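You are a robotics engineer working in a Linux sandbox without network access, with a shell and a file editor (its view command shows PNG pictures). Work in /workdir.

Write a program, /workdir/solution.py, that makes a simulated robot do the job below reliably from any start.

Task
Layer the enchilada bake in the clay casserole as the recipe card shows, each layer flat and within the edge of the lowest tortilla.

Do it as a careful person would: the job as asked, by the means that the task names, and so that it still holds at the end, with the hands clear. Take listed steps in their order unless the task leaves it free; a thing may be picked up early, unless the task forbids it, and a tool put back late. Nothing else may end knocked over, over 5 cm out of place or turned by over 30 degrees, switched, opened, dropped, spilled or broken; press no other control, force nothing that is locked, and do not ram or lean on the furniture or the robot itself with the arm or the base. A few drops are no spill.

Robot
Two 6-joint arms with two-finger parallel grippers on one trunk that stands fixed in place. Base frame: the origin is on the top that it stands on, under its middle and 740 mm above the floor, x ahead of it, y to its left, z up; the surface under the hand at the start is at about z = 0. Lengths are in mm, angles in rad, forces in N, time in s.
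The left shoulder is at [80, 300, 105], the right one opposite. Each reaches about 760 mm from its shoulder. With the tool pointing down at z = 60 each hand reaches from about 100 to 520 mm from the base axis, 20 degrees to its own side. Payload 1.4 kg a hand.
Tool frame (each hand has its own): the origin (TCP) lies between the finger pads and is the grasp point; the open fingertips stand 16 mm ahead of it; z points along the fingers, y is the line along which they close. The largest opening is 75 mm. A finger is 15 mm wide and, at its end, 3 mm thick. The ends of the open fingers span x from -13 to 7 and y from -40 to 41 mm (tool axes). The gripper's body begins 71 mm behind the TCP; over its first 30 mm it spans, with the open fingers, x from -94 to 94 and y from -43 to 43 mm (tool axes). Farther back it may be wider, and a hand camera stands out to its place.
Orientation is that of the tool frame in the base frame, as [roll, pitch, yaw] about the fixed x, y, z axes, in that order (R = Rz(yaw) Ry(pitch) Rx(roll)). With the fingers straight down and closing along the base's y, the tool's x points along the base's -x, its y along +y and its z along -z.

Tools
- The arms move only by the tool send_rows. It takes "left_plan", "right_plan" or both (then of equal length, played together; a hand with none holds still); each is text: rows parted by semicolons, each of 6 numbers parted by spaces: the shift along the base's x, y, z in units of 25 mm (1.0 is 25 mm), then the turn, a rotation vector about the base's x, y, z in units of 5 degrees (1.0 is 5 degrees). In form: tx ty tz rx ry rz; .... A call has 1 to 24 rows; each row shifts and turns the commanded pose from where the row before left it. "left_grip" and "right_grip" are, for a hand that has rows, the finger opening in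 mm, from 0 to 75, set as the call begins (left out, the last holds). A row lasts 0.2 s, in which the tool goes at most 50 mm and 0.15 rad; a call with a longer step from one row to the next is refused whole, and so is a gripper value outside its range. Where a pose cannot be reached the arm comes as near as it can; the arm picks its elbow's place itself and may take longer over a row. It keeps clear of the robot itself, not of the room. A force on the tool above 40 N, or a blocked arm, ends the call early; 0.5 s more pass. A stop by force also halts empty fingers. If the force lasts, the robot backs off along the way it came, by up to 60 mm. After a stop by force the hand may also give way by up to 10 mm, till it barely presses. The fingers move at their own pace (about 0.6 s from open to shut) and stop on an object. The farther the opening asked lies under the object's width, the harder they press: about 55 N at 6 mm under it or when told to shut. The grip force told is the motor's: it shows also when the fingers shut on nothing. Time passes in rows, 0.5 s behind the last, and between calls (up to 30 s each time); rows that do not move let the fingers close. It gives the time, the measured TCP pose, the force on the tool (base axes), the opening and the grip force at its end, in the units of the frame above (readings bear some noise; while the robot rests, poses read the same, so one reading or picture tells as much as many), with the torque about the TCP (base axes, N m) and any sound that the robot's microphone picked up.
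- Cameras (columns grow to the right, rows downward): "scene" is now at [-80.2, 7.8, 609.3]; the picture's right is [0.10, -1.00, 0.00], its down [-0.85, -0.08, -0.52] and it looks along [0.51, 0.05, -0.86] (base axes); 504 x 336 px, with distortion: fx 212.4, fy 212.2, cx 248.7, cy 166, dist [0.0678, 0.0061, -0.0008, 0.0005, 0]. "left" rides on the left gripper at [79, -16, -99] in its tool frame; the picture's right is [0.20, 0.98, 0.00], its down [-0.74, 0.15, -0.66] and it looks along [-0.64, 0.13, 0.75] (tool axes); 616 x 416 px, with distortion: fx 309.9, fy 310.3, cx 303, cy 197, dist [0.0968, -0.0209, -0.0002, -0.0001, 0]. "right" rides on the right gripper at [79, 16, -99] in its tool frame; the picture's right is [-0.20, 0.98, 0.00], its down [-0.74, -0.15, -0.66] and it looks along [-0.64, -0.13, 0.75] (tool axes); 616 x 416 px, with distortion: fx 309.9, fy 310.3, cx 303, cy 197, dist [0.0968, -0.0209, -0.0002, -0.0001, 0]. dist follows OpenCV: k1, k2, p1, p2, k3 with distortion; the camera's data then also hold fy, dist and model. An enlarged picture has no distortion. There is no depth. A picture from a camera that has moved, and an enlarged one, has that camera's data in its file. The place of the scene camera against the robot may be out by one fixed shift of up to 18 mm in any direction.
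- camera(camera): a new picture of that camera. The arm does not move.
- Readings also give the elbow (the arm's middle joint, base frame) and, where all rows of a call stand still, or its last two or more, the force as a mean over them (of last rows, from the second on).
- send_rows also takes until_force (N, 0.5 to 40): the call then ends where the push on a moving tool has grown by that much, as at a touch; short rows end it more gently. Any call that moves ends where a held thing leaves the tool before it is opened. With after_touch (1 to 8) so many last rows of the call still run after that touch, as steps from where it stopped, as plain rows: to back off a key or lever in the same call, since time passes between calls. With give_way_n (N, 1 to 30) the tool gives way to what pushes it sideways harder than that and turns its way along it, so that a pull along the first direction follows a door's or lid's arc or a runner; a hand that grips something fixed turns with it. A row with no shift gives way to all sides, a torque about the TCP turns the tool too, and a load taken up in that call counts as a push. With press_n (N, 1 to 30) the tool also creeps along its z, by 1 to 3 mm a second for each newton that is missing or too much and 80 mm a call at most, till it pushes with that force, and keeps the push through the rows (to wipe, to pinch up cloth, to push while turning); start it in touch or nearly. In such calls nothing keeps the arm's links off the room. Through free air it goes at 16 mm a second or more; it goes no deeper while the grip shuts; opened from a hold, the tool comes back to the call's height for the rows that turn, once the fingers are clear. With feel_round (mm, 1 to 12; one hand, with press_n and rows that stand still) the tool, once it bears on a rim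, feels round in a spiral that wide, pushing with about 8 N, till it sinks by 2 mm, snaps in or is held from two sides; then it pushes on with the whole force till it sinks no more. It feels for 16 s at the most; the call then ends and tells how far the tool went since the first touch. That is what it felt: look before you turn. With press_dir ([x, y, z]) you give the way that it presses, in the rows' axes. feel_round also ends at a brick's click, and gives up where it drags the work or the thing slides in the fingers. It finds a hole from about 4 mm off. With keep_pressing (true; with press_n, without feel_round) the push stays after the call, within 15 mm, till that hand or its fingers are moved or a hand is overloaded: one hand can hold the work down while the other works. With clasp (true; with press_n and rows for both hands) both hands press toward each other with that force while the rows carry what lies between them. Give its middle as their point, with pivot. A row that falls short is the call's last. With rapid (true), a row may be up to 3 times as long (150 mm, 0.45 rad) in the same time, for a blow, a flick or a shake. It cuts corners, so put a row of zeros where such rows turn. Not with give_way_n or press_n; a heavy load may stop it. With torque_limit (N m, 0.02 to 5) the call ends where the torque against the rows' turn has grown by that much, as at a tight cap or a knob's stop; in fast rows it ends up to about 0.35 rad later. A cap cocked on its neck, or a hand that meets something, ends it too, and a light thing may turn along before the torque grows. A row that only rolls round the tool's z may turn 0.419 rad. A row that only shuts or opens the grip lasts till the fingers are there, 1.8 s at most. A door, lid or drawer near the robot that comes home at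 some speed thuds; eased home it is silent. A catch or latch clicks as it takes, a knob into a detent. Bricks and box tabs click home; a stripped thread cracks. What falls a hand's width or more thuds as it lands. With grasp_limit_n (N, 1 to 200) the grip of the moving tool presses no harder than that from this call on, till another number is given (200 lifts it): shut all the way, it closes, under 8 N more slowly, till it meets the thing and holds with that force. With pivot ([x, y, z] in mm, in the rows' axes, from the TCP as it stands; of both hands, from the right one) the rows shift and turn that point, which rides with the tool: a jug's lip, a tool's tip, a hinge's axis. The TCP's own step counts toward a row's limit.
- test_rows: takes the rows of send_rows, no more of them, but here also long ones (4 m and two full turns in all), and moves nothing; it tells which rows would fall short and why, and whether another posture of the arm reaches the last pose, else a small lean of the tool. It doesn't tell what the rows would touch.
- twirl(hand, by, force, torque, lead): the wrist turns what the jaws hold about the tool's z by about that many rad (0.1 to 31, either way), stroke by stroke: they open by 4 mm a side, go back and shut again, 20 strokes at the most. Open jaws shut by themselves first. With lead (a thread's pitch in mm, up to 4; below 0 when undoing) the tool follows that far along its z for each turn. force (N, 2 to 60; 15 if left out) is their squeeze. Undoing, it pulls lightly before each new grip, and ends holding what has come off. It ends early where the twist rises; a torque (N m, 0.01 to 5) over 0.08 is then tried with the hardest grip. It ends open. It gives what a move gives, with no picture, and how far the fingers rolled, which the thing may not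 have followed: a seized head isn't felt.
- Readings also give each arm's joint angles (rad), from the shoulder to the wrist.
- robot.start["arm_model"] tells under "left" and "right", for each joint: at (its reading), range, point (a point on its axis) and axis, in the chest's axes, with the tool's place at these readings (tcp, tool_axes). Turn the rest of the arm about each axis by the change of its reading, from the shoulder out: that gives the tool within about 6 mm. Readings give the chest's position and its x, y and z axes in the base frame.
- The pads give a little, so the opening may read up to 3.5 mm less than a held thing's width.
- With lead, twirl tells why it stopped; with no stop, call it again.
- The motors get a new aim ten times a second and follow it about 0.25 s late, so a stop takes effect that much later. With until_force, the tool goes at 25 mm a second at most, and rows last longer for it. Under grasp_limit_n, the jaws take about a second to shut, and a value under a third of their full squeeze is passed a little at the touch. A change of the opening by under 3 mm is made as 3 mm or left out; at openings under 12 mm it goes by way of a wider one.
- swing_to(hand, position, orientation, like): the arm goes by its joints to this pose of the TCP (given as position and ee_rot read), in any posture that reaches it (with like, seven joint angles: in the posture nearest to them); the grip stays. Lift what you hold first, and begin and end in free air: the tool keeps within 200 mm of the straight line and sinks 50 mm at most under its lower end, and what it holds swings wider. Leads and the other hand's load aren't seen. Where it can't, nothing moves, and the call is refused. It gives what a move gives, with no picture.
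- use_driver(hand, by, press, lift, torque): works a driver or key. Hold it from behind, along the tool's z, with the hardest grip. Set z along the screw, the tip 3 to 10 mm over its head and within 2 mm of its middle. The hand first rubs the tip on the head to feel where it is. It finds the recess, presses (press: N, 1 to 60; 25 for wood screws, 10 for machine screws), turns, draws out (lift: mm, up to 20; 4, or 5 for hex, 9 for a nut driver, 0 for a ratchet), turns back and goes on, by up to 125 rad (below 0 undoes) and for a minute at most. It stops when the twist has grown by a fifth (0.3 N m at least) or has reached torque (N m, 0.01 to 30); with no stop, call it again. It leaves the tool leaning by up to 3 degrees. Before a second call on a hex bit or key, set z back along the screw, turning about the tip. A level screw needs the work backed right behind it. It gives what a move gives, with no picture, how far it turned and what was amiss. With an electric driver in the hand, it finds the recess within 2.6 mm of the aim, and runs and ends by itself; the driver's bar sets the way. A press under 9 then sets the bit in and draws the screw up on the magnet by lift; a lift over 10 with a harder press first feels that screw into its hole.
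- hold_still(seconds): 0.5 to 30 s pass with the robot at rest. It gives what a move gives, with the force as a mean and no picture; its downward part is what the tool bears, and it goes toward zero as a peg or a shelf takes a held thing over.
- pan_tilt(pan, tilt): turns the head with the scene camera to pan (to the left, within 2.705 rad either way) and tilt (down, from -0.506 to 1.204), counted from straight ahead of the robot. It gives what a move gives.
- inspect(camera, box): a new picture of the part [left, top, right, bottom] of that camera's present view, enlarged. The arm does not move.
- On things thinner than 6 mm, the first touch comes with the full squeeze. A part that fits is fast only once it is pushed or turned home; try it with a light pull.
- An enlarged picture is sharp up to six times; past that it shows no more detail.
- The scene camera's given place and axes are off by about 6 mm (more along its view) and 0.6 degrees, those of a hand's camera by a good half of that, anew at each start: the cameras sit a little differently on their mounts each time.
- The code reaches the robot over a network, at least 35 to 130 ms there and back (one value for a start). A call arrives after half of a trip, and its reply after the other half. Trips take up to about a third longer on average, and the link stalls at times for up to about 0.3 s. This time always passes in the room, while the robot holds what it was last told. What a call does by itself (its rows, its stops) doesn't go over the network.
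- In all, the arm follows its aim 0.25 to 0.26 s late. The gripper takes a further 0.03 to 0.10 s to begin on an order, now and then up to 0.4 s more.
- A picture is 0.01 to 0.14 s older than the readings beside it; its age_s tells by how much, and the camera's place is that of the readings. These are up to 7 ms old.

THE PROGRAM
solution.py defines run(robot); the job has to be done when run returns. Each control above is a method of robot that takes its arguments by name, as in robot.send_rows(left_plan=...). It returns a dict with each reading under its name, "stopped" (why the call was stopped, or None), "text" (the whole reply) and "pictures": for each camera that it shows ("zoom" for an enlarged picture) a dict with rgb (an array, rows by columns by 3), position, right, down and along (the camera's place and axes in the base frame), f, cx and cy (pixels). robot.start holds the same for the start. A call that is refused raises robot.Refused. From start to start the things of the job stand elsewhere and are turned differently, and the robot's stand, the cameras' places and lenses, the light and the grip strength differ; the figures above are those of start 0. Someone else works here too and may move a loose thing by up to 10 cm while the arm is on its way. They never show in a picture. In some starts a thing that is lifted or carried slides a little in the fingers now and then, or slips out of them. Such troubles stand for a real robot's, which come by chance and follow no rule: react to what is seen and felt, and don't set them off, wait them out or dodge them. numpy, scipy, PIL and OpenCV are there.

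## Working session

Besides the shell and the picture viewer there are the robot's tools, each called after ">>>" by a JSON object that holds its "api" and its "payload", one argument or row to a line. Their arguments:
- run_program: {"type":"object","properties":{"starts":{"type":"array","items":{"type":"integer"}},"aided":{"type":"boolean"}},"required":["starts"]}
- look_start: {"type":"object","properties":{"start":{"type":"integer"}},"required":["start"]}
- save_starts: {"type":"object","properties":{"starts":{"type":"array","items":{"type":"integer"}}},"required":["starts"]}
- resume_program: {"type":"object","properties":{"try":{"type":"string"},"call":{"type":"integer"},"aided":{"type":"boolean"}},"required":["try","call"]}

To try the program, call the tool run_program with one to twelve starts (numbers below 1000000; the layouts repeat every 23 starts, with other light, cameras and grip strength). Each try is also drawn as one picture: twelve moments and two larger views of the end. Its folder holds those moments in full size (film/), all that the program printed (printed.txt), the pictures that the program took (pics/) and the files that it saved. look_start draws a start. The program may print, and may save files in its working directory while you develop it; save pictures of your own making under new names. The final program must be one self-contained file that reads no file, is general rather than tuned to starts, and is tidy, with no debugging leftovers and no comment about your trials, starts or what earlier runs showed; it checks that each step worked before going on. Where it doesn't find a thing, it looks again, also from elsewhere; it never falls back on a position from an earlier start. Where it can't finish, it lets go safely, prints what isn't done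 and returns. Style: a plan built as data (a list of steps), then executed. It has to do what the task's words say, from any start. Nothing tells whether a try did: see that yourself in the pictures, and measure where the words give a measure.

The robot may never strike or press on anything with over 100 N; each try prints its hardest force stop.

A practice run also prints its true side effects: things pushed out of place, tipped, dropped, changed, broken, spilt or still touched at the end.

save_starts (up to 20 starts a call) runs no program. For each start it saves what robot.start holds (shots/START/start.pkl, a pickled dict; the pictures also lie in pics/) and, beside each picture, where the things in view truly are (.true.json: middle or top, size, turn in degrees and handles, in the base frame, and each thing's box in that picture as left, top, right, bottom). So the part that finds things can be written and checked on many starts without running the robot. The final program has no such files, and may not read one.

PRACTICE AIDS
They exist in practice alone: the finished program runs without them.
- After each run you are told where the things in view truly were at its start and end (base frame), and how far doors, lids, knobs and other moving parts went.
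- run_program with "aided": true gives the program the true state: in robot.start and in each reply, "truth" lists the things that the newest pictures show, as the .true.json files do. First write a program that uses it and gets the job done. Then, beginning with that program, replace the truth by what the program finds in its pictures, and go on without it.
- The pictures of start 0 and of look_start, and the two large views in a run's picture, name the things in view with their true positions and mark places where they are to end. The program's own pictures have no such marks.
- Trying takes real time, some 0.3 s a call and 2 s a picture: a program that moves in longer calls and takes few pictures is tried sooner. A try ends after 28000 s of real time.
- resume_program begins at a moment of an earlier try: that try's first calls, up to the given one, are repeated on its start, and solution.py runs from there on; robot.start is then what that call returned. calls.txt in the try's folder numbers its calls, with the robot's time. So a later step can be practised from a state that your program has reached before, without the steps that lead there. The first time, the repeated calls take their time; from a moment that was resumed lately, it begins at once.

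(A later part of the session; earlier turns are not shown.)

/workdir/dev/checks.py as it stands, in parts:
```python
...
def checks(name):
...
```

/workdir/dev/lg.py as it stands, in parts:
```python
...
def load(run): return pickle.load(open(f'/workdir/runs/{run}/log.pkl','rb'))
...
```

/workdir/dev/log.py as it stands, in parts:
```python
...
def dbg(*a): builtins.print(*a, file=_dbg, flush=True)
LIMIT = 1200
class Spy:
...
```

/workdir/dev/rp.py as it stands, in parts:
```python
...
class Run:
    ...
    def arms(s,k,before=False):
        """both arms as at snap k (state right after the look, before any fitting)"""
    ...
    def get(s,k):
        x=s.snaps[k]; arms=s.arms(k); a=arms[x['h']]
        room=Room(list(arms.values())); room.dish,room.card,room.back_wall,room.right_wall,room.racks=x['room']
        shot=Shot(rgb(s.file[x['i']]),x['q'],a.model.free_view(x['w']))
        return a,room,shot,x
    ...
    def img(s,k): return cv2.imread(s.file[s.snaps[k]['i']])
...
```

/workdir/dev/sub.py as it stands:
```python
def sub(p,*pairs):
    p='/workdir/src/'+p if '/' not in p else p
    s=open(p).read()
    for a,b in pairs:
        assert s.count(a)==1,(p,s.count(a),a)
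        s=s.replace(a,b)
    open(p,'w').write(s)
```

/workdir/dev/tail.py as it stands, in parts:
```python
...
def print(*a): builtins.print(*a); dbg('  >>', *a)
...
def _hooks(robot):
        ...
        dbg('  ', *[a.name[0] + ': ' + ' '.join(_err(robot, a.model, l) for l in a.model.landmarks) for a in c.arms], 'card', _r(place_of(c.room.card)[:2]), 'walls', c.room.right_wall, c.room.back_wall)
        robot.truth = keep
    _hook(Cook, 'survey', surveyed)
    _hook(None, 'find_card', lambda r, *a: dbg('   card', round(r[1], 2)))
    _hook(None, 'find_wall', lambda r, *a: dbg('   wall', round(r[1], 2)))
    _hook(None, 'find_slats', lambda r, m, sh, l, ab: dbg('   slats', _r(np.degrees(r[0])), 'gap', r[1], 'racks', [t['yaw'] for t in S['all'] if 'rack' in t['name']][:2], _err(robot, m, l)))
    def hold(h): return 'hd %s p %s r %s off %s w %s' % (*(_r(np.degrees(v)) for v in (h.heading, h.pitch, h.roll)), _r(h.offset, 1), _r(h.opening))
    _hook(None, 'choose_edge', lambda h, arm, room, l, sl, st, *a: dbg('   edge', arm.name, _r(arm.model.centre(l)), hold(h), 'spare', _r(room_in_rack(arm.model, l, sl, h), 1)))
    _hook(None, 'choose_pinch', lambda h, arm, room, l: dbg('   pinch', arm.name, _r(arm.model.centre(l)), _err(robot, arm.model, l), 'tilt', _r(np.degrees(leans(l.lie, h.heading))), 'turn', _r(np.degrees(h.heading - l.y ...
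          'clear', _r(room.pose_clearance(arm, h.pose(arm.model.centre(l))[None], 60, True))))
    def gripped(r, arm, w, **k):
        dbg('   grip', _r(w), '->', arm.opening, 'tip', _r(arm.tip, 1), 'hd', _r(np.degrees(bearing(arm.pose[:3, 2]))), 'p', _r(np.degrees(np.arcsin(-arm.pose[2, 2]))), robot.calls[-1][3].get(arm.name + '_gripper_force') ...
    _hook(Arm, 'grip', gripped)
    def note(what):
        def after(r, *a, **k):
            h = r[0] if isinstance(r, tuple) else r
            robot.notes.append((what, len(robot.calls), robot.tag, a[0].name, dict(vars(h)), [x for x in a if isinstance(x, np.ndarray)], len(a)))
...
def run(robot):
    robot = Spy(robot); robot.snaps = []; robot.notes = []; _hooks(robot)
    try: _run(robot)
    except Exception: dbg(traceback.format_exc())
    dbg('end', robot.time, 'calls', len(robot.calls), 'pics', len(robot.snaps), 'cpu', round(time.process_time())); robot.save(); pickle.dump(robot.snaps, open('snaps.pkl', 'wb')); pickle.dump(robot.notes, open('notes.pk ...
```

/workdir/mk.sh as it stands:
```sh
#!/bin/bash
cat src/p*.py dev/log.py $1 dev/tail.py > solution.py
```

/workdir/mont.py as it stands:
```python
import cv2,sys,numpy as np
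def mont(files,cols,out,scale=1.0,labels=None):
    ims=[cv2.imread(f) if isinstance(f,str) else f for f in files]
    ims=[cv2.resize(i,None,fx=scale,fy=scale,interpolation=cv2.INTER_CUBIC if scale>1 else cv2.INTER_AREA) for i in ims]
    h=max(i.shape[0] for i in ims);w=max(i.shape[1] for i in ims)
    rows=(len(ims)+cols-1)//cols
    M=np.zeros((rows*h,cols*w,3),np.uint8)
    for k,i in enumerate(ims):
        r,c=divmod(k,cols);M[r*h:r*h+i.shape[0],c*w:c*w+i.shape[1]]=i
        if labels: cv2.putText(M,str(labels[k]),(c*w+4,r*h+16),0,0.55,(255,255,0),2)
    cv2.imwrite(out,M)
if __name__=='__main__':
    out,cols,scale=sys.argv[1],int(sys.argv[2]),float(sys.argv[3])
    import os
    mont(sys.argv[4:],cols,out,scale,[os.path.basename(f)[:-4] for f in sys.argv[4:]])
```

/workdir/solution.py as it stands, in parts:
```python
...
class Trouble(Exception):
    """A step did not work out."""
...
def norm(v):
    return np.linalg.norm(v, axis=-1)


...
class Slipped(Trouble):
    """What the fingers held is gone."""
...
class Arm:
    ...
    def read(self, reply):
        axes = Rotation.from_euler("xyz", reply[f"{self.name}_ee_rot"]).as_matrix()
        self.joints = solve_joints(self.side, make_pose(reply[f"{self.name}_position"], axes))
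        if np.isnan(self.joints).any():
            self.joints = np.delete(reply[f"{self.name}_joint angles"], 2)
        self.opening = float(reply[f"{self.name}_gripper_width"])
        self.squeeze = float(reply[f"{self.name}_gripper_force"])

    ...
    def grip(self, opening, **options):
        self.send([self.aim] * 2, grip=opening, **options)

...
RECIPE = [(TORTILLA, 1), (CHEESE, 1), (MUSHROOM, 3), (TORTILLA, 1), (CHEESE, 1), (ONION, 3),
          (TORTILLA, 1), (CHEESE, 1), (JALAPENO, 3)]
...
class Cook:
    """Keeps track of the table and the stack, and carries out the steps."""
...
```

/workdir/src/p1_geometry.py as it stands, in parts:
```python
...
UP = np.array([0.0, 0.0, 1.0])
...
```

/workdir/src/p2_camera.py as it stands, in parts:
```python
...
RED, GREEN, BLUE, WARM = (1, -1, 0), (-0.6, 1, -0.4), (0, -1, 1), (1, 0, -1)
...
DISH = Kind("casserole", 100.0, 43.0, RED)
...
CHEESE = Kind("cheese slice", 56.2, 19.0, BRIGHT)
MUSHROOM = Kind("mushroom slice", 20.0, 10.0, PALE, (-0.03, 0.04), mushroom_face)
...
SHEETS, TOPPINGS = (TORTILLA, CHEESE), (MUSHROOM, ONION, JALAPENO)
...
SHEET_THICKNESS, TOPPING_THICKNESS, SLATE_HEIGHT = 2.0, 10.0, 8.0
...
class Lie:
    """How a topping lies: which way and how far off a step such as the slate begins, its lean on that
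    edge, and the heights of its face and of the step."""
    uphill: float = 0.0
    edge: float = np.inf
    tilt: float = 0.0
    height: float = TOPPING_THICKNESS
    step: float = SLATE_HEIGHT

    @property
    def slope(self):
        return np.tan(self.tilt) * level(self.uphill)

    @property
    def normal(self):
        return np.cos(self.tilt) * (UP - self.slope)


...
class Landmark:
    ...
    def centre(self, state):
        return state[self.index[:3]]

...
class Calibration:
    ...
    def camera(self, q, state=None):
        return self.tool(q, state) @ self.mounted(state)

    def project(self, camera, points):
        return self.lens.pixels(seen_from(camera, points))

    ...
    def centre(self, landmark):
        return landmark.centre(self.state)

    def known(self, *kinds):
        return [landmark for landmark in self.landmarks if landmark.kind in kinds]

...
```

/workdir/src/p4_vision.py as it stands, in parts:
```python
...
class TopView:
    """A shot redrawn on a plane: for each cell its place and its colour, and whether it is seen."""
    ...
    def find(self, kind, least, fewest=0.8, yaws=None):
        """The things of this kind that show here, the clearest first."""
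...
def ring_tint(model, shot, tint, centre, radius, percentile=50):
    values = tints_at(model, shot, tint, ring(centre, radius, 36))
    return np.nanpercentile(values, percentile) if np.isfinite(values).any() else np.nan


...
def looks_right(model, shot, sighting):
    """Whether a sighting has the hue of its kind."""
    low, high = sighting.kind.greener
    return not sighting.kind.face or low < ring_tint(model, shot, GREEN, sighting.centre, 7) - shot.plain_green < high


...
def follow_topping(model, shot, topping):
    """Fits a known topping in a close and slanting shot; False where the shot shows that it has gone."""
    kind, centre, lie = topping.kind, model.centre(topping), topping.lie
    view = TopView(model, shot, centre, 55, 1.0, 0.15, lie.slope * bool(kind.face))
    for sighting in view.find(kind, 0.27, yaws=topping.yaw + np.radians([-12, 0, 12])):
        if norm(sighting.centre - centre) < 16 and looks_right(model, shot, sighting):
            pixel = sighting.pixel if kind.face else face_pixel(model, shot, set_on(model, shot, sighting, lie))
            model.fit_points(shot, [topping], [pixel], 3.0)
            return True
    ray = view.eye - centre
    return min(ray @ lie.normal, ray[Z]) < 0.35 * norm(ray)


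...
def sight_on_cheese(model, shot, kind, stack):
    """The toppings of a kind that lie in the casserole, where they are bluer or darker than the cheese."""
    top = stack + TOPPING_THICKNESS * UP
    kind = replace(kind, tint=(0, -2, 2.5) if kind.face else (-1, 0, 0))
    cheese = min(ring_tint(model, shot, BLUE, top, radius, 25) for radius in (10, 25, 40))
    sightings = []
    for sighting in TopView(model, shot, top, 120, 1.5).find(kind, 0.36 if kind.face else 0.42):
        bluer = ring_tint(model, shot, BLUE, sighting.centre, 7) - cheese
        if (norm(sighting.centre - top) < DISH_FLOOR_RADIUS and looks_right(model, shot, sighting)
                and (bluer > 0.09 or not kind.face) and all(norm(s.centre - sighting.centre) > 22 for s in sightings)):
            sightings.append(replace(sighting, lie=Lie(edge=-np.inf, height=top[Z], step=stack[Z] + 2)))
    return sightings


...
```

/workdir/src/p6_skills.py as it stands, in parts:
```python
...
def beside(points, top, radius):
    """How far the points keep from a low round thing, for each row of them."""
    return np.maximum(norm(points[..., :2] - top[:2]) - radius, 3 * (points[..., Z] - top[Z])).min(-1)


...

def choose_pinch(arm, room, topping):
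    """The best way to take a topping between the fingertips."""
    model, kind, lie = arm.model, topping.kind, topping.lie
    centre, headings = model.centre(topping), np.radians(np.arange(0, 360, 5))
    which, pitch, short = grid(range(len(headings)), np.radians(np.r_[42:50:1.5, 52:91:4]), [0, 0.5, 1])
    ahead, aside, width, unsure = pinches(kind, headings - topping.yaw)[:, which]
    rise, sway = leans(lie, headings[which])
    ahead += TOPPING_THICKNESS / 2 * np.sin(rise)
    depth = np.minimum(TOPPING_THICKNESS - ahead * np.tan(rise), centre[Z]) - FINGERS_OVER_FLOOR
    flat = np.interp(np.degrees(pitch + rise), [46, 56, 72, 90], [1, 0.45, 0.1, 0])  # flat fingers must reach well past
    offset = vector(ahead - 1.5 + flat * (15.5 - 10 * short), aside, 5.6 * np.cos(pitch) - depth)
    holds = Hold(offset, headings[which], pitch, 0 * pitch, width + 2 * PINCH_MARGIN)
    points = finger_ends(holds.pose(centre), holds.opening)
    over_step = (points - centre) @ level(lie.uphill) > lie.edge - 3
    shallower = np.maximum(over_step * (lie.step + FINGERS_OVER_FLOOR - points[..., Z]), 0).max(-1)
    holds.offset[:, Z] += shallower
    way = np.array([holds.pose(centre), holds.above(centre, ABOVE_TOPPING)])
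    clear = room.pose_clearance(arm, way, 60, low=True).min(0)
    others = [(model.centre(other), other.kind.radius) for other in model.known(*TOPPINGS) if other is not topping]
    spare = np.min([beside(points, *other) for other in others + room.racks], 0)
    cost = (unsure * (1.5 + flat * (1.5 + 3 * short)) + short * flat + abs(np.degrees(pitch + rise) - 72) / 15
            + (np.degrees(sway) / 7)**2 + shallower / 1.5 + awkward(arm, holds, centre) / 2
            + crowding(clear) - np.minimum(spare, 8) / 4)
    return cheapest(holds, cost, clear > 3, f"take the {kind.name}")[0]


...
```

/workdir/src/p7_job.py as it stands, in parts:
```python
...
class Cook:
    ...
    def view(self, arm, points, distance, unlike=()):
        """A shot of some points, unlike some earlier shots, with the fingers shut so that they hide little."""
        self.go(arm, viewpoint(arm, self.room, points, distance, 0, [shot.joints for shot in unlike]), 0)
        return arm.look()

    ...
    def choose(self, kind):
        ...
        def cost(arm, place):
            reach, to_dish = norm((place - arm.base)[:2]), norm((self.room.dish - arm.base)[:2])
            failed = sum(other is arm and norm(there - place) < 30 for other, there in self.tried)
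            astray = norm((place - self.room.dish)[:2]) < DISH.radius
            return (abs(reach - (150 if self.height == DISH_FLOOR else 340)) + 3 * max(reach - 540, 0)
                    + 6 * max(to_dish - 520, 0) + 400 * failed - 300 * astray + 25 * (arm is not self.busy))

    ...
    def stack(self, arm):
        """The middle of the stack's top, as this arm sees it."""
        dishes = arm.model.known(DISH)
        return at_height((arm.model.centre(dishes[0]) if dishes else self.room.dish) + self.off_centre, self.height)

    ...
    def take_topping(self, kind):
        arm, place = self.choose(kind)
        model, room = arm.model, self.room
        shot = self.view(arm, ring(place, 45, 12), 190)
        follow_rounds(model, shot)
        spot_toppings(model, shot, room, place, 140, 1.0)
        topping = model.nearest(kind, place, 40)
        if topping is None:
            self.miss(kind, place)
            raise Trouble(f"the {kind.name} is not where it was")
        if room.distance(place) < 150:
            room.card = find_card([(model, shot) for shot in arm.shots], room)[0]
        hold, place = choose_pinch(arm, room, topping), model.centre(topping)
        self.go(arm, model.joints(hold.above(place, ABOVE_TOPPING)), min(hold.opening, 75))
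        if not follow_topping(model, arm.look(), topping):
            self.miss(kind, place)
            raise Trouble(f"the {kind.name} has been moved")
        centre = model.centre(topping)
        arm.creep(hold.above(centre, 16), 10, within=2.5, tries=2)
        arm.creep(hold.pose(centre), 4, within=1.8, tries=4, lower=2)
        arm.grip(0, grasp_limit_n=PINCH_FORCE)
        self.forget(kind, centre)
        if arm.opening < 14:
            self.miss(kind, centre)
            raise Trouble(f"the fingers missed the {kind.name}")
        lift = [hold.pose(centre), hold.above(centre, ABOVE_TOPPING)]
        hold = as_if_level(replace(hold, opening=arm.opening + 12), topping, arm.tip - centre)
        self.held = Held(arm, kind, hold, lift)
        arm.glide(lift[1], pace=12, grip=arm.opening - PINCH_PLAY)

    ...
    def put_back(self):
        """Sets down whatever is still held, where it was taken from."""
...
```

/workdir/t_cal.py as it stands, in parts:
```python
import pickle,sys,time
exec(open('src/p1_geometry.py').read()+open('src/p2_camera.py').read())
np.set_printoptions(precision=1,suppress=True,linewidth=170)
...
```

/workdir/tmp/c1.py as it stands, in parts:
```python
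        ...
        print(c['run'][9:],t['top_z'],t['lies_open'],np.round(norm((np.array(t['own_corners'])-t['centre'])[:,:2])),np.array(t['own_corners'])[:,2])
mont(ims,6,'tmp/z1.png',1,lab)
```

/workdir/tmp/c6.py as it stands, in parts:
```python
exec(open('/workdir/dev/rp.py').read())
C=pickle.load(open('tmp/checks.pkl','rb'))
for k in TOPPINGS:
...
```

```bash
cd /workdir && sed -i 's/raise TimeoutError(.dev limit.)/raise KeyboardInterrupt/; s/^LIMIT = 1200/LIMIT = 1700/' dev/log.py && sed -i 's/    except Exception: dbg(traceback/    except BaseException: dbg(traceback/' dev/tail.py && cat > dev/exp_e.py <<'E'
_F = {}
def _once(cook, key):
    tag = cook.arms[0].robot.tag
    if key in tag and key not in _F: _F[key] = 1; dbg('   FAULT', key); return True
_bring, _spots, _cook = Cook.bring, free_spots, []
def bring(c, pose, pace):
    _cook[:] = [c]
    if any(_once(c, k) for k in ('mushroom slice 3', 'layer 8, cheese')):
        c.put_back(); raise Trouble('put back')
    r = _bring(c, pose, pace)
    if any(_once(c, k) for k in ('mushroom slice 1', 'onion slice 2', 'ring 3')):
        c.held.arm.grip(c.held.arm.opening + 10); raise Slipped('forced')
    return r
Cook.bring = bring
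def free_spots(h, laid):
    s = _spots(h, laid)
    for k, r in (('mushroom slice 2', 58), ('onion slice 3', 57), ('ring 1', 60)):
        if _once(_cook[0], k): return s / norm(s)[:, None] * r
    return s
_rel = Cook.release
E
./mk.sh dev/exp_e.py && python3 -c "import ast;ast.parse(open('solution.py').read())"
```

```text
(no output)
```

>>> {"api": "run_program", "payload": {
  "starts": [0,3,10,13],
  "aided": true
}}

```text
start 0: the program ran to its end; ended at 552 s after 325 calls; force stops 0; side effects: none; picture: runs/022_start0/film.png
truly, at the start (base frame, mm): sauced tortilla middle [258.0, 362.0, 19.0], its own corners [[303.0, 310.0, 18.0], [311.0, 406.0, 19.0], [214.0, 415.0, 19.0], [206.0, 317.0, 19.0]], 100% lying open; sauced tortilla middle [273.0, 527.0, 19.0], its own corners [[338.0, 505.0, 19.0], [295.0, 592.0, 19.0], [207.0, 550.0, 19.0], [250.0, 461.0, 19.0]], 100% lying open; sauced tortilla middle [413.0, 432.0, 19.0], its own corners [[481.0, 447.0, 19.0], [399.0, 499.0, 19.0], [347.0, 418.0, 19.0], [428.0, 364.0, 19.0]], 100% lying open; cheese slice middle [282.0, -118.0, 19.0], its own corners [[313.0, -165.0, 19.0], [328.0, -87.0, 19.0], [251.0, -72.0, 19.0], [235.0, -150.0, 19.0]], 100% lying open; cheese slice middle [256.0, -248.0, 19.0], its own corners [[303.0, -278.0, 19.0], [285.0, -201.0, 19.0], [208.0, -218.0, 19.0], [225.0, -296.0, 19.0]], 100% lying open; cheese slice middle [230.0, -377.0, 19.0], its own corners [[286.0, -385.0, 19.0], [238.0, -323.0, 19.0], [175.0, -369.0, 19.0], [221.0, -433.0, 19.0]], 100% lying open; mushroom slice middle [544.0, -336.0, 13.0], turned 103.0 degrees; mushroom slice middle [414.0, -219.0, 13.0], turned -90.0 degrees; mushroom slice middle [414.0, -299.0, 13.0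], turned -83.0 degrees; onion slice middle [511.0, -141.0, 13.0], turned -139.0 degrees; onion slice middle [596.0, -124.0, 5.0], turned 88.0 degrees; onion slice middle [498.0, -63.0, 5.0], turned -70.0 degrees; jalapeno ring middle [436.0, -59.0, 5.0], turned 172.0 degrees; jalapeno ring middle [622.0, -341.0, 5.0], turned 172.0 degrees; jalapeno ring middle [487.0, -208.0, 13.0], turned -179.0 degrees; clay casserole middle [352.0, 129.0, 22.0], turned -96.0 degrees
truly, at the end (base frame, mm): sauced tortilla middle [349.0, 120.0, 8.0], its own corners [[340.0, 188.0, 8.0], [281.0, 112.0, 8.0], [358.0, 52.0, 8.0], [418.0, 129.0, 8.0]], 100% lying open; sauced tortilla middle [273.0, 527.0, 19.0], its own corners [[338.0, 505.0, 19.0], [295.0, 592.0, 19.0], [207.0, 550.0, 19.0], [250.0, 462.0, 19.0]], 100% lying open; sauced tortilla middle [413.0, 432.0, 19.0], its own corners [[481.0, 447.0, 19.0], [399.0, 499.0, 19.0], [347.0, 418.0, 19.0], [428.0, 364.0, 19.0]], 100% lying open; cheese slice middle [348.0, 118.0, 10.0], its own corners [[295.0, 100.0, 10.0], [366.0, 65.0, 10.0], [401.0, 136.0, 10.0], [330.0, 171.0, 10.0]], 100% lying open; cheese slice middle [256.0, -248.0, 19.0], its own corners [[303.0, -278.0, 19.0], [286.0, -201.0, 19.0], [208.0, -218.0, 19.0], [226.0, -296.0, 19.0]], 100% lying open; cheese slice middle [230.0, -377.0, 19.0], its own corners [[286.0, -386.0, 19.0], [238.0, -323.0, 19.0], [175.0, -369.0, 19.0], [221.0, -433.0, 19.0]], 100% lying open; mushroom slice middle [381.0, 121.0, 16.0], turned -148.0 degrees; mushroom slice middle [323.0, 179.0, 15.0], turned -7.0 degrees; mushroom slice middle [323.0, 84.0, 16.0], turned -31.0 degrees; onion slice middle [511.0, -141.0, 13.0], turned -138.0 degrees; onion slice middle [596.0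, -124.0, 5.0], turned 88.0 degrees; onion slice middle [498.0, -63.0, 5.0], turned -70.0 degrees; jalapeno ring middle [436.0, -59.0, 5.0], turned 172.0 degrees; jalapeno ring middle [622.0, -341.0, 5.0], turned 172.0 degrees; jalapeno ring middle [487.0, -208.0, 13.0], turned -179.0 degrees; clay casserole middle [352.0, 129.0, 22.0], turned -96.0 degrees
layer 3, mushroom slice 1 of 3: forced
layer 3, mushroom slice 3 of 3: put back
check layer 3: the mushroom slice is not where it was
check layer 3: the mushroom slice is not where it was
check layer 3: the mushroom slice is not where it was
check layer 3: the mushroom slice is not where it was
check layer 3: the mushroom slice is not where it was
check layer 3: the mushroom slice is not where it was
Not done: check layer 3; layer 4, tortilla 1 of 1; check layer 4; layer 5, cheese slice 1 of 1; check layer 5; layer 6, onion slice 1 of 3; layer 6, onion slice 2 of 3; layer 6, onion slice 3 of 3; check layer 6; layer 7, tortilla 1 of 1; check layer 7; layer 8, cheese slice 1 of 1; check layer 8; layer 9, jalapeno ring 1 of 3; layer 9, jalapeno ring 2 of 3; layer 9, jalapeno ring 3 of 3; check layer 9

start 3: the program ran to its end; ended at 792 s after 443 calls; force stops 0; side effects: none; picture: runs/022_start3/film.png
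truly, at the start (base frame, mm): sauced tortilla middle [245.0, 19.0, 19.0], its own corners [[301.0, -21.0, 18.0], [284.0, 75.0, 19.0], [188.0, 59.0, 19.0], [205.0, -38.0, 19.0]], 100% lying open; sauced tortilla middle [217.0, 182.0, 19.0], its own corners [[285.0, 177.0, 19.0], [222.0, 250.0, 19.0], [148.0, 187.0, 19.0], [212.0, 113.0, 19.0]], 100% lying open; sauced tortilla middle [377.0, 125.0, 19.0], its own corners [[439.0, 157.0, 19.0], [346.0, 186.0, 19.0], [316.0, 95.0, 19.0], [408.0, 63.0, 19.0]], 100% lying open; cheese slice middle [155.0, -436.0, 19.0], its own corners [[185.0, -483.0, 19.0], [202.0, -406.0, 19.0], [125.0, -389.0, 19.0], [108.0, -467.0, 19.0]], 100% lying open; cheese slice middle [127.0, -565.0, 19.0], its own corners [[174.0, -596.0, 19.0], [157.0, -519.0, 19.0], [80.0, -534.0, 19.0], [96.0, -613.0, 19.0]], 100% lying open; cheese slice middle [99.0, -694.0, 19.0], its own corners [[155.0, -703.0, 19.0], [108.0, -640.0, 19.0], [45.0, -685.0, 19.0], [90.0, -750.0, 19.0]], 100% lying open; mushroom slice middle [422.0, -748.0, 5.0], turned -170.0 degrees; mushroom slice middle [611.0, -557.0, 5.0], turned -108.0 degrees; mushroom slice middle [487.0, -560.0, 13.0], turned -158.0 degrees; onion slice middle [467.0, -618.0, 13.0], turned -9.0 degrees; onion slice middle [304.0, -752.0, 5.0], turned -101.0 degrees; onion slice middle [362.0, -583.0, 13.0], turned -33.0 degrees; jalapeno ring middle [423.0, -372.0, 5.0], turned 113.0 degrees; jalapeno ring middle [609.0, -460.0, 5.0], turned -85.0 degrees; jalapeno ring middle [496.0, -675.0, 13.0], turned -140.0 degrees; clay casserole middle [252.0, -216.0, 22.0], turned -92.0 degrees
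truly, at the end (base frame, mm): sauced tortilla middle [258.0, -219.0, 8.0], its own corners [[317.0, -254.0, 8.0], [293.0, -160.0, 8.0], [198.0, -183.0, 8.0], [222.0, -278.0, 9.0]], 100% lying open; sauced tortilla middle [217.0, 182.0, 19.0], its own corners [[285.0, 177.0, 19.0], [222.0, 250.0, 19.0], [148.0, 188.0, 19.0], [212.0, 113.0, 19.0]], 100% lying open; sauced tortilla middle [377.0, 126.0, 19.0], its own corners [[439.0, 157.0, 19.0], [346.0, 186.0, 19.0], [316.0, 95.0, 19.0], [408.0, 63.0, 19.0]], 100% lying open; cheese slice middle [155.0, -436.0, 19.0], its own corners [[186.0, -483.0, 19.0], [202.0, -406.0, 19.0], [125.0, -389.0, 19.0], [108.0, -467.0, 19.0]], 100% lying open; cheese slice middle [255.0, -221.0, 10.0], its own corners [[308.0, -204.0, 10.0], [238.0, -169.0, 10.0], [202.0, -239.0, 13.0], [273.0, -275.0, 10.0]], 100% lying open; cheese slice middle [100.0, -694.0, 19.0], its own corners [[156.0, -704.0, 19.0], [109.0, -640.0, 19.0], [45.0, -686.0, 19.0], [91.0, -751.0, 19.0]], 100% lying open; mushroom slice middle [308.0, -253.0, 15.0], turned -113.0 degrees; mushroom slice middle [231.0, -226.0, 16.0], turned -16.0 degrees; mushroom slice middle [258.0, -189.0, 16.0], turned -31.0 degrees; onion slice middle [467.0, -618.0, 13.0], turned -9.0 degrees; onion slice middle [304.0, -752.0, 5.0], turned -101.0 degrees; onion slice middle [362.0, -583.0, 13.0], turned -33.0 degrees; jalapeno ring middle [423.0, -372.0, 5.0], turned 113.0 degrees; jalapeno ring middle [609.0, -460.0, 5.0], turned -85.0 degrees; jalapeno ring middle [496.0, -675.0, 13.0], turned -140.0 degrees; clay casserole middle [252.0, -216.0, 22.0], turned -92.0 degrees
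layer 3, mushroom slice 1 of 3: forced
layer 3, mushroom slice 3 of 3: put back
check layer 3: the mushroom slice has been moved
check layer 3: the mushroom slice has been moved
check layer 3: the mushroom slice is not where it was
check layer 3: the mushroom slice is not where it was
check layer 3: the left camera can't get a view
check layer 3: the mushroom slice has been moved
Not done: check layer 3; layer 4, tortilla 1 of 1; check layer 4; layer 5, cheese slice 1 of 1; check layer 5; layer 6, onion slice 1 of 3; layer 6, onion slice 2 of 3; layer 6, onion slice 3 of 3; check layer 6; layer 7, tortilla 1 of 1; check layer 7; layer 8, cheese slice 1 of 1; check layer 8; layer 9, jalapeno ring 1 of 3; layer 9, jalapeno ring 2 of 3; layer 9, jalapeno ring 3 of 3; check layer 9

start 10: the program ran to its end; ended at 570 s after 321 calls; force stops 0; side effects: none; picture: runs/022_start10/film.png
truly, at the start (base frame, mm): sauced tortilla middle [223.0, 244.0, 19.0], its own corners [[276.0, 199.0, 18.0], [268.0, 296.0, 19.0], [171.0, 289.0, 19.0], [179.0, 191.0, 19.0]], 100% lying open; sauced tortilla middle [210.0, 409.0, 19.0], its own corners [[278.0, 398.0, 19.0], [221.0, 476.0, 19.0], [141.0, 420.0, 19.0], [199.0, 340.0, 19.0]], 100% lying open; sauced tortilla middle [364.0, 339.0, 19.0], its own corners [[429.0, 364.0, 19.0], [339.0, 402.0, 19.0], [301.0, 313.0, 19.0], [390.0, 274.0, 19.0]], 100% lying open; cheese slice middle [221.0, -192.0, 19.0], its own corners [[257.0, -235.0, 19.0], [263.0, -156.0, 19.0], [184.0, -149.0, 19.0], [178.0, -229.0, 19.0]], 100% lying open; cheese slice middle [210.0, -324.0, 19.0], its own corners [[260.0, -348.0, 19.0], [234.0, -274.0, 19.0], [159.0, -299.0, 19.0], [185.0, -375.0, 19.0]], 100% lying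 open; cheese slice middle [199.0, -455.0, 19.0], its own corners [[256.0, -457.0, 19.0], [201.0, -400.0, 19.0], [144.0, -454.0, 19.0], [198.0, -512.0, 19.0]], 100% lying open; mushroom slice middle [460.0, 33.0, 5.0], turned -78.0 degrees; mushroom slice middle [433.0, -246.0, 13.0], turned -25.0 degrees; mushroom slice middle [646.0, -469.0, 5.0], turned 59.0 degrees; onion slice middle [487.0, -177.0, 5.0], turned -114.0 degrees; onion slice middle [558.0, -387.0, 13.0], turned -61.0 degrees; onion slice middle [604.0, -317.0, 5.0], turned 140.0 degrees; jalapeno ring middle [464.0, -31.0, 5.0], turned -62.0 degrees; jalapeno ring middle [434.0, -502.0, 5.0], turned 90.0 degrees; clay casserole middle [300.0, 29.0, 22.0], turned -92.0 degrees; square slatted rack middle [290.0, 332.0, 9.0], turned -85.0 degrees
truly, at the end (base frame, mm): sauced tortilla middle [287.0, 23.0, 8.0], its own corners [[306.0, 88.0, 8.0], [221.0, 42.0, 8.0], [267.0, -44.0, 8.0], [353.0, 3.0, 8.0]], 100% lying open; sauced tortilla middle [210.0, 409.0, 19.0], its own corners [[278.0, 398.0, 19.0], [221.0, 476.0, 19.0], [141.0, 420.0, 19.0], [199.0, 340.0, 19.0]], 100% lying open; sauced tortilla middle [364.0, 339.0, 19.0], its own corners [[429.0, 364.0, 19.0], [339.0, 402.0, 19.0], [301.0, 313.0, 19.0], [390.0, 274.0, 19.0]], 100% lying open; cheese slice middle [221.0, -192.0, 19.0], its own corners [[257.0, -235.0, 19.0], [263.0, -156.0, 19.0], [184.0, -149.0, 19.0], [178.0, -229.0, 19.0]], 100% lying open; cheese slice middle [209.0, -324.0, 19.0], its own corners [[260.0, -348.0, 19.0], [234.0, -274.0, 19.0], [159.0, -299.0, 19.0], [185.0, -375.0, 19.0]], 100% lying open; cheese slice middle [290.0, 20.0, 10.0], its own corners [[269.0, 73.0, 10.0], [239.0, -1.0, 10.0], [311.0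, -31.0, 10.0], [343.0, 42.0, 10.0]], 100% lying open; mushroom slice middle [271.0, 0.0, 16.0], turned -41.0 degrees; mushroom slice middle [315.0, 6.0, 16.0], turned 29.0 degrees; mushroom slice middle [265.0, 79.0, 16.0], turned -145.0 degrees; onion slice middle [487.0, -177.0, 5.0], turned -114.0 degrees; onion slice middle [558.0, -387.0, 13.0], turned -61.0 degrees; onion slice middle [604.0, -317.0, 5.0], turned 140.0 degrees; jalapeno ring middle [464.0, -31.0, 5.0], turned -62.0 degrees; jalapeno ring middle [434.0, -135.0, 5.0], turned -100.0 degrees; jalapeno ring middle [434.0, -502.0, 5.0], turned 90.0 degrees; clay casserole middle [300.0, 29.0, 22.0], turned -92.0 degrees
layer 3, mushroom slice 1 of 3: forced
layer 3, mushroom slice 3 of 3: put back
check layer 3: the mushroom slice is not where it was
check layer 3: the mushroom slice is not where it was
check layer 3: the mushroom slice is not where it was
check layer 3: the mushroom slice is not where it was
check layer 3: the mushroom slice is not where it was
check layer 3: the mushroom slice is not where it was
Not done: check layer 3; layer 4, tortilla 1 of 1; check layer 4; layer 5, cheese slice 1 of 1; check layer 5; layer 6, onion slice 1 of 3; layer 6, onion slice 2 of 3; layer 6, onion slice 3 of 3; check layer 6; layer 7, tortilla 1 of 1; check layer 7; layer 8, cheese slice 1 of 1; check layer 8; layer 9, jalapeno ring 1 of 3; layer 9, jalapeno ring 2 of 3; layer 9, jalapeno ring 3 of 3; check layer 9

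start 13: the program ran to its end; ended at 716 s after 399 calls; force stops 0; side effects: none; picture: runs/022_start13/film.png
truly, at the start (base frame, mm): sauced tortilla middle [218.0, 320.0, 19.0], its own corners [[266.0, 271.0, 18.0], [267.0, 368.0, 19.0], [170.0, 370.0, 19.0], [169.0, 272.0, 19.0]], 100% lying open; sauced tortilla middle [220.0, 486.0, 19.0], its own corners [[287.0, 469.0, 19.0], [238.0, 552.0, 19.0], [153.0, 504.0, 19.0], [203.0, 419.0, 19.0]], 100% lying open; sauced tortilla middle [367.0, 401.0, 19.0], its own corners [[435.0, 421.0, 19.0], [348.0, 466.0, 19.0], [302.0, 382.0, 19.0], [387.0, 334.0, 19.0]], 100% lying open; cheese slice middle [265.0, -87.0, 19.0], its own corners [[301.0, -130.0, 19.0], [308.0, -52.0, 19.0], [229.0, -44.0, 19.0], [222.0, -123.0, 19.0]], 100% lying open; cheese slice middle [241.0, -350.0, 19.0], its own corners [[298.0, -353.0, 19.0], [243.0, -295.0, 19.0], [186.0, -348.0, 19.0], [239.0, -407.0, 19.0]], 100% lying open; mushroom slice middle [448.0, -404.0, 5.0], turned -105.0 degrees; mushroom slice middle [414.0, -147.0, 13.0], turned 170.0 degrees; mushroom slice middle [637.0, -171.0, 5.0], turned 121.0 degrees; onion slice middle [576.0, -398.0, 5.0], turned 33.0 degrees; onion slice middle [461.0, 37.0, 5.0], turned -143.0 degrees; onion slice middle [450.0, -275.0, 13.0], turned 152.0 degrees; jalapeno ring middle [505.0, -223.0, 13.0], turned 14.0 degrees; jalapeno ring middle [677.0, -282.0, 5.0], turned 18.0 degrees; jalapeno ring middle [529.0, -337.0, 13.0], turned -104.0 degrees; clay casserole middle [318.0, 118.0, 22.0], turned -90.0 degrees; filling board middle [471.0, -219.0, 4.0], turned -90.0 degrees
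truly, at the end (base frame, mm): sauced tortilla middle [314.0, 116.0, 8.0], its own corners [[299.0, 182.0, 8.0], [247.0, 101.0, 8.0], [330.0, 48.0, 8.0], [382.0, 131.0, 8.0]], 100% lying open; sauced tortilla middle [220.0, 486.0, 19.0], its own corners [[287.0, 468.0, 19.0], [238.0, 552.0, 19.0], [153.0, 504.0, 19.0], [202.0, 418.0, 19.0]], 100% lying open; sauced tortilla middle [367.0, 401.0, 19.0], its own corners [[434.0, 420.0, 19.0], [348.0, 466.0, 19.0], [302.0, 382.0, 19.0], [387.0, 334.0, 19.0]], 100% lying open; cheese slice middle [318.0, 113.0, 10.0], its own corners [[372.0, 125.0, 10.0], [306.0, 168.0, 10.0], [263.0, 102.0, 10.0], [329.0, 58.0, 10.0]], 100% lying open; cheese slice middle [253.0, -219.0, 19.0], its own corners [[303.0, -244.0, 19.0], [278.0, -169.0, 19.0], [203.0, -194.0, 19.0], [228.0, -270.0, 19.0]], 100% lying open; cheese slice middle [241.0, -350.0, 19.0], its own corners [[298.0, -353.0, 19.0], [243.0, -295.0, 19.0], [186.0, -348.0, 19.0], [239.0, -407.0, 19.0]], 100% lying open; mushroom slice middle [299.0, 150.0, 16.0], turned -31.0 degrees; mushroom slice middle [284.0, 69.0, 16.0], turned -135.0 degrees; mushroom slice middle [340.0, 103.0, 16.0], turned 152.0 degrees; onion slice middle [576.0, -398.0, 5.0], turned 33.0 degrees; onion slice middle [461.0, 37.0, 5.0], turned -143.0 degrees; onion slice middle [450.0, -275.0, 13.0], turned 152.0 degrees; jalapeno ring middle [505.0, -223.0, 13.0], turned 14.0 degrees; jalapeno ring middle [677.0, -282.0, 5.0], turned 18.0 degrees; jalapeno ring middle [529.0, -337.0, 13.0], turned -104.0 degrees; clay casserole middle [318.0, 118.0, 22.0], turned -90.0 degrees
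layer 3, mushroom slice 1 of 3: stopped in row 2 (right hand): the held thing left the tool; the commanded pose is now the measured one
layer 3, mushroom slice 1 of 3: forced
layer 3, mushroom slice 2 of 3: the mushroom slice is not where it was
layer 3, mushroom slice 3 of 3: put back
check layer 3: the mushroom slice is not where it was
check layer 3: the mushroom slice is not where it was
check layer 3: the mushroom slice is not where it was
check layer 3: the mushroom slice is not where it was
check layer 3: the mushroom slice is not where it was
check layer 3: the mushroom slice is not where it was
Not done: check layer 3; layer 4, tortilla 1 of 1; check layer 4; layer 5, cheese slice 1 of 1; check layer 5; layer 6, onion slice 1 of 3; layer 6, onion slice 2 of 3; layer 6, onion slice 3 of 3; check layer 6; layer 7, tortilla 1 of 1; check layer 7; layer 8, cheese slice 1 of 1; check layer 8; layer 9, jalapeno ring 1 of 3; layer 9, jalapeno ring 2 of 3; layer 9, jalapeno ring 3 of 3; check layer 9
```

```bash
cd /workdir && for s in 0 3 13; do echo "--- $s"; sed -n '/== check layer 3/,$p' runs/022_start$s/dbg.txt | cut -c1-170 | head -14; done; grep -h -E "RESULT|laid" runs/022_start*/dbg.txt | grep RESULT | cut -c1-120; python3 - <<'E'
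exec(open('/workdir/dev/rp.py').read())
for n in ('022_start0','022_start3'):
    r=Run(n); ks=[k for k,x in enumerate(r.snaps) if x['step']=='check layer 3'][:14]
    print([(k,r.snaps[k]['h'][0],r.snaps[k]['fn'][1][:8]) for k in ks])
E
```

```text
--- 0
== check layer 3 t 408 cpu 50
   laid [33,-1] [-26,-38] views 3 strays 1
  >> check layer 3: the mushroom slice is not where it was
   grip 14 -> 13.9 tip [320.3,268.1,55.2] hd -82 p 90 0.3
   laid [-26,-38] [33,-2] views 6 strays 1
  >> check layer 3: the mushroom slice is not where it was
   grip 14 -> 13.9 tip [330.0,-12.8,47.2] hd 132 p 54 0.1
   laid [33,-1] [-25,-38] views 9 strays 1
  >> check layer 3: the mushroom slice is not where it was
   grip 14 -> 13.9 tip [320.9,251.0,35.2] hd -60 p 45 0.1
   laid [-26,-38] [33,-2] views 12 strays 1
  >> check layer 3: the mushroom slice is not where it was
   grip 14 -> 13.9 tip [331.6,-12.6,48.4] hd 133 p 54 0.0
   laid [33,-1] [-26,-38] views 15 strays 1
--- 3
== check layer 3 t 639 cpu 93
   laid [-27,-7] [0,30] views 3 strays 1
   card 0.66
   pinch right [309,-244,21] mu[1,9,1] tilt [0,0] turn 85 hd 325 p 68 r 0 off [1.0,-0.5,-5.0] w 56 clear [5]
  >> check layer 3: the mushroom slice has been moved
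   laid [1,28] [-26,-9] views 6 strays 1
   card 0.73
   pinch right [310,-243,21] mu[2,10,1] tilt [0,0] turn 78 hd 330 p 64 r 0 off [2.5,-0.5,-4.6] w 56 clear [4]
  >> check layer 3: the mushroom slice has been moved
   laid [-25,-8] [2,29] views 9 strays 1
  >> check layer 3: the mushroom slice is not where it was
   grip 14 -> 13.9 tip [282.2,-147.2,74.2] hd -100 p 54 0.2
   laid [-27,-8] [0,30] views 12 strays 1
  >> check layer 3: the mushroom slice is not where it was
--- 13
== check layer 3 t 563 cpu 78
   laid [27,-14] [-15,34] views 3 strays 1
  >> check layer 3: the mushroom slice is not where it was
   grip 14 -> 14.0 tip [235.3,247.3,83.0] hd -117 p 63 0.1
   laid [27,-14] [-16,33] views 6 strays 1
  >> check layer 3: the mushroom slice is not where it was
   grip 14 -> 14.0 tip [347.1,-35.8,54.9] hd 93 p 46 0.1
   laid [27,-14] [-15,33] views 9 strays 1
  >> check layer 3: the mushroom slice is not where it was
   grip 14 -> 14.0 tip [235.5,246.3,83.6] hd -117 p 63 0.0
   laid [27,-14] [-16,33] views 12 strays 1
  >> check layer 3: the mushroom slice is not where it was
   grip 14 -> 14.0 tip [346.0,-33.4,56.9] hd 94 p 46 0.1
   laid [27,-14] [-15,33] views 15 strays 1
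   RESULT dish [0,1] off [-2.7,-6.8] h 9.0 [-3,-7,8] top 15.0 open 1.0
   RESULT dish [-2,-2] off [-2.7,-6.8] h 11.0 [-4,-11,10] top 12.0 open 1.0
   RESULT dish [0,-1] off [-11.4,-6.8] h 9.0 [-13,-7,8] top 14.0 open 1.0
   RESULT dish [-6,-12] off [-11.4,-6.8] h 11.0 [-10,-9,10] top 12.0 open 1.0
   RESULT dish [0,-1] off [-3.2,-1.8] h 9.0 [-3,-1,8] top 14.0 open 1.0
   RESULT dish [2,-3] off [-3.2,-1.8] h 11.0 [0,-5,10] top 11.0 open 1.0
   RESULT dish [2,9] off [6.1,-2.1] h 9.0 [6,-3,8] top 15.0 open 1.0
   RESULT dish [1,10] off [6.1,-2.1] h 11.0 [3,-5,10] top 14.0 open 1.0
[(57, 'r', 'find_dis'), (58, 'r', 'find_dis'), (59, 'r', 'find_dis'), (60, 'l', 'take_top'), (61, 'l', 'find_dis'), (62, 'l', 'find_dis'), (63, 'l', 'find_dis'), (64, 'r', 'take_top'), (65, 'r', 'find_dis'), (66, 'r', 'find_dis'), (67, 'r', 'find_dis'), (68, 'l', 'take_top'), (69, 'l', 'find_dis'), (70, 'l', 'find_dis')]
[(87, 'r', 'find_dis'), (88, 'r', 'find_dis'), (89, 'r', 'find_dis'), (90, 'r', 'take_top'), (91, 'r', 'add_piec'), (92, 'r', 'find_dis'), (93, 'r', 'find_dis'), (94, 'r', 'find_dis'), (95, 'r', 'take_top'), (96, 'r', 'add_piec'), (97, 'r', 'find_dis'), (98, 'r', 'find_dis'), (99, 'r', 'find_dis'), (100, 'l', 'take_top')]
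```

```bash
cd /workdir && python3 - <<'E'
exec(open('/workdir/dev/rp.py').read())
r=Run('022_start3'); ims=[]
for k in (91,96):
    a,room,shot,x=r.get(k); m=a.model
    t=[l for l in m.known(MUSHROOM) if norm((m.centre(l)-room.dish)[:2])<100][0]
    im=r.img(k); p=m.project(m.camera(shot.joints),m.centre(t)[None])[0]; cv2.circle(im,tuple(int(v) for v in p),3,(255,0,0),-1); ims.append(im)
    v=TopView(m,shot,m.centre(t),55,1.0,.15)
    for kk in (MUSHROOM,replace(MUSHROOM,tint=(0,-2,2.5))):
        print(k,[(round(s.score,2),s.centre-m.centre(t),looks_right(m,shot,s),round(ring_tint(m,shot,GREEN,s.centre,7)-shot.plain_green,3)) for s in v.find(kk,0.2,yaws=t.yaw+np.radians([-12,0,12]))][:2],shot.plain_green)
cv2.imwrite('tmp/z1.png',cv2.resize(np.hstack(ims),None,fx=.8,fy=.8))
E
```

```text
91 [(np.float32(0.29), array([-2.1,  1.7,  0. ]), np.True_, np.float32(-0.013))] -0.020134477
91 [(np.float32(0.22), array([-2.2,  1.9,  0. ]), np.True_, np.float32(-0.014))] -0.020134477
96 [(np.float32(0.29), array([-3. ,  0.9,  0. ]), np.True_, np.float32(-0.01))] -0.020605285
96 [(np.float32(0.24), array([-3.1,  0.8,  0. ]), np.True_, np.float32(-0.01))] -0.020605285
```

View /workdir/tmp/z1.png

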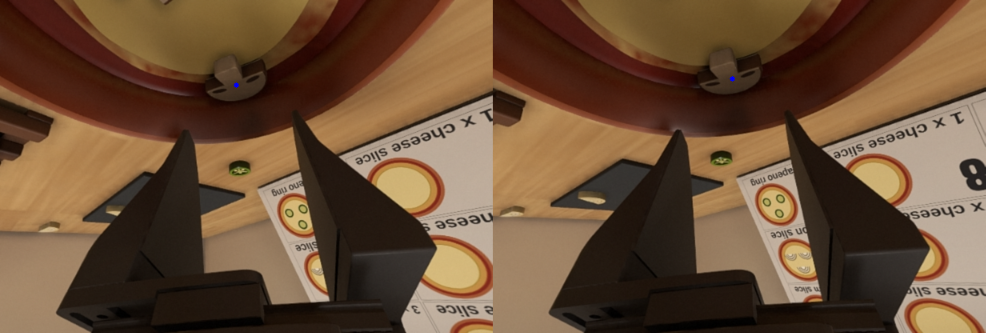

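```bash
cd /workdir && cat > tmp/c7.py <<'E'
exec(open('/workdir/dev/rp.py').read())
C=pickle.load(open('tmp/checks.pkl','rb'))
np.set_printoptions(precision=2)
TI=[(0,-2,2.5),(-2,0,2.5),(-2,0,3),(-1,-1,3),(-1.5,-1.5,4),(-2,0,4)]
res={}
for c in C:
    K=RECIPE[c['layer']-1][0]; m,shot=c['model'],c['shot']
    for k in TOPPINGS[:2]:
        if K is k or (K is CHEESE and RECIPE[c['layer']][0] is k):
            top=c['stack']+(10 if K is k else 12)*UP
            v=TopView(m,shot,top,120,1.5)
            T=[np.array(t['centre'])-c['dc']-c['off'] for t in c['T'] if k.name[:4] in t['name'] and norm((t['centre']-c['dc'])[:2])<80]
            cheese = min(ring_tint(m, shot, BLUE, top, radius, 25) for radius in (10, 25, 40))
            for tint in TI:
                S=[s for s in v.find(replace(k,tint=tint),0.2) if norm(s.centre-top)<85]
                S=[s for s in S if looks_right(m,shot,s) and ring_tint(m,shot,BLUE,s.centre,7)-cheese>.09]
                for s in S:
                    ok=any(norm((s.centre-top-t)[:2])<12 for t in T); near=any(norm(o.centre-s.centre)<22 and o.score>s.score for o in S)
                    if ok or not near: res.setdefault((k.name[:4],str(tint),ok),[]).append(s.score)
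r=Run('022_start3')
for k in (87,88,89,91,96):
    a,room,shot,x=r.get(k); m=a.model; a2=r.get(max(k,90))[0].model
    t=[l for l in a2.known(MUSHROOM) if norm((a2.centre(l)-room.dish)[:2])<100][0]
    v=TopView(m,shot,a2.centre(t),55,1.0,.15)
    print(k,np.array([max([s.score for s in v.find(replace(MUSHROOM,tint=ti),0.1,yaws=t.yaw+np.radians([-12,0,12])) if norm(s.centre-a2.centre(t))<16],default=0) for ti in TI]))
for k,v in sorted(res.items()): print(k,len(v),np.percentile(v,[0,10,50] if k[2] else [90,100]))
E
python3 tmp/c7.py 2>&1 | grep -v Warn
```

```text
87 [0.31 0.31 0.32 0.32 0.33 0.32]
88 [0.39 0.43 0.45 0.44 0.44 0.46]
89 [0.39 0.41 0.45 0.45 0.44 0.48]
91 [0.22 0.24 0.25 0.25 0.24 0.27]
96 [0.24 0.25 0.26 0.27 0.26 0.27]
('mush', '(-1, -1, 3)', True) 36 [0.41 0.53 0.55]
('mush', '(-1.5, -1.5, 4)', True) 36 [0.42 0.54 0.57]
('mush', '(-2, 0, 2.5)', True) 36 [0.41 0.5  0.54]
('mush', '(-2, 0, 3)', False) 1 [0.29 0.29]
('mush', '(-2, 0, 3)', True) 36 [0.4  0.51 0.55]
('mush', '(-2, 0, 4)', False) 2 [0.3  0.31]
('mush', '(-2, 0, 4)', True) 36 [0.39 0.52 0.56]
('mush', '(0, -2, 2.5)', True) 36 [0.42 0.52 0.54]
('onio', '(-1, -1, 3)', False) 7 [0.38 0.42]
('onio', '(-1, -1, 3)', True) 36 [0.46 0.5  0.56]
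('onio', '(-1.5, -1.5, 4)', False) 7 [0.4  0.42]
('onio', '(-1.5, -1.5, 4)', True) 36 [0.48 0.52 0.58]
('onio', '(-2, 0, 2.5)', False) 8 [0.38 0.42]
('onio', '(-2, 0, 2.5)', True) 36 [0.43 0.48 0.54]
('onio', '(-2, 0, 3)', False) 8 [0.39 0.43]
('onio', '(-2, 0, 3)', True) 36 [0.45 0.49 0.56]
('onio', '(-2, 0, 4)', False) 9 [0.41 0.44]
('onio', '(-2, 0, 4)', True) 36 [0.46 0.51 0.57]
('onio', '(0, -2, 2.5)', False) 9 [0.31 0.35]
('onio', '(0, -2, 2.5)', True) 36 [0.44 0.49 0.55]
```

```bash
cd /workdir && python3 - <<'E'
import sys; sys.path.insert(0,'dev')
from sub import sub
sub('p2_camera.py',('''    @property
    def slope(self):''','''    @property
    def on_stack(self):
        return self.edge == -np.inf

    @property
    def slope(self):'''))
sub('p4_vision.py',
('''    for sighting in view.find(kind, 0.27, yaws=''','''    for sighting in view.find(kind, 0.17 if lie.on_stack else 0.27, yaws='''),
('''.find(kind, 0.36 if kind.face else 0.42):''','''.find(kind, 0.31 if kind == MUSHROOM else 0.39):'''))
sub('p6_skills.py',
('''def choose_pinch(arm, room, topping):
    """The best way to take a topping between the fingertips."""''','''def choose_pinch(arm, room, topping, laid):
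    """The best way to take a topping between the fingertips; laid are the places of those on the stack."""'''),
('''    spare = np.min([beside(points, *other) for other in others + room.racks], 0)''',
'''    others += room.racks + [(place, kind.radius) for place in laid]
    spare = np.min([beside(points, *other) for other in others], 0)'''))
sub('p7_job.py',
('''            astray = norm((place - self.room.dish)[:2]) < DISH.radius
''','''            astray = any(m.lie and m.lie.on_stack and norm(arm.model.centre(m) - place) < 22
                         for m in arm.model.known(kind))
'''),
('''400 * failed - 300 * astray''','''400 * failed - 900 * astray'''),
('''        hold, place = choose_pinch(arm, room, topping), model.centre(topping)
''','''        laid = [self.stack(arm) + spot + TOPPING_THICKNESS * UP for spot in self.laid]
        hold, place = choose_pinch(arm, room, topping, laid), model.centre(topping)
'''))
sub('dev/tail.py',("lambda h, arm, room, l: dbg('   pinch'","lambda h, arm, room, l, *_: dbg('   pinch'"))
E
cat > tmp/v1.py <<'E'
exec(open('/workdir/dev/rp.py').read())
R=pickle.load(open('tmp/rot.pkl','rb')); ims=[]
for x in R:
    if (x['run'],x['tag'][6]) in (('020_start31','7'),('020_start25','7'),('020_start22','7'),('020_start30','4')):
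        r=Run(x['run']); ims.append(np.vstack([r.img(x['k'][1][0]),r.img(x['k'][1][1])])); print(x['run'],x['roll'],round(x['hover']))
cv2.imwrite('tmp/z1.png',cv2.resize(np.hstack(ims),None,fx=.62,fy=.62,interpolation=cv2.INTER_AREA))
E
python3 tmp/v1.py
```

```text
020_start22 1 6
020_start25 1 -13
020_start30 -1 2
020_start31 -1 -16
```

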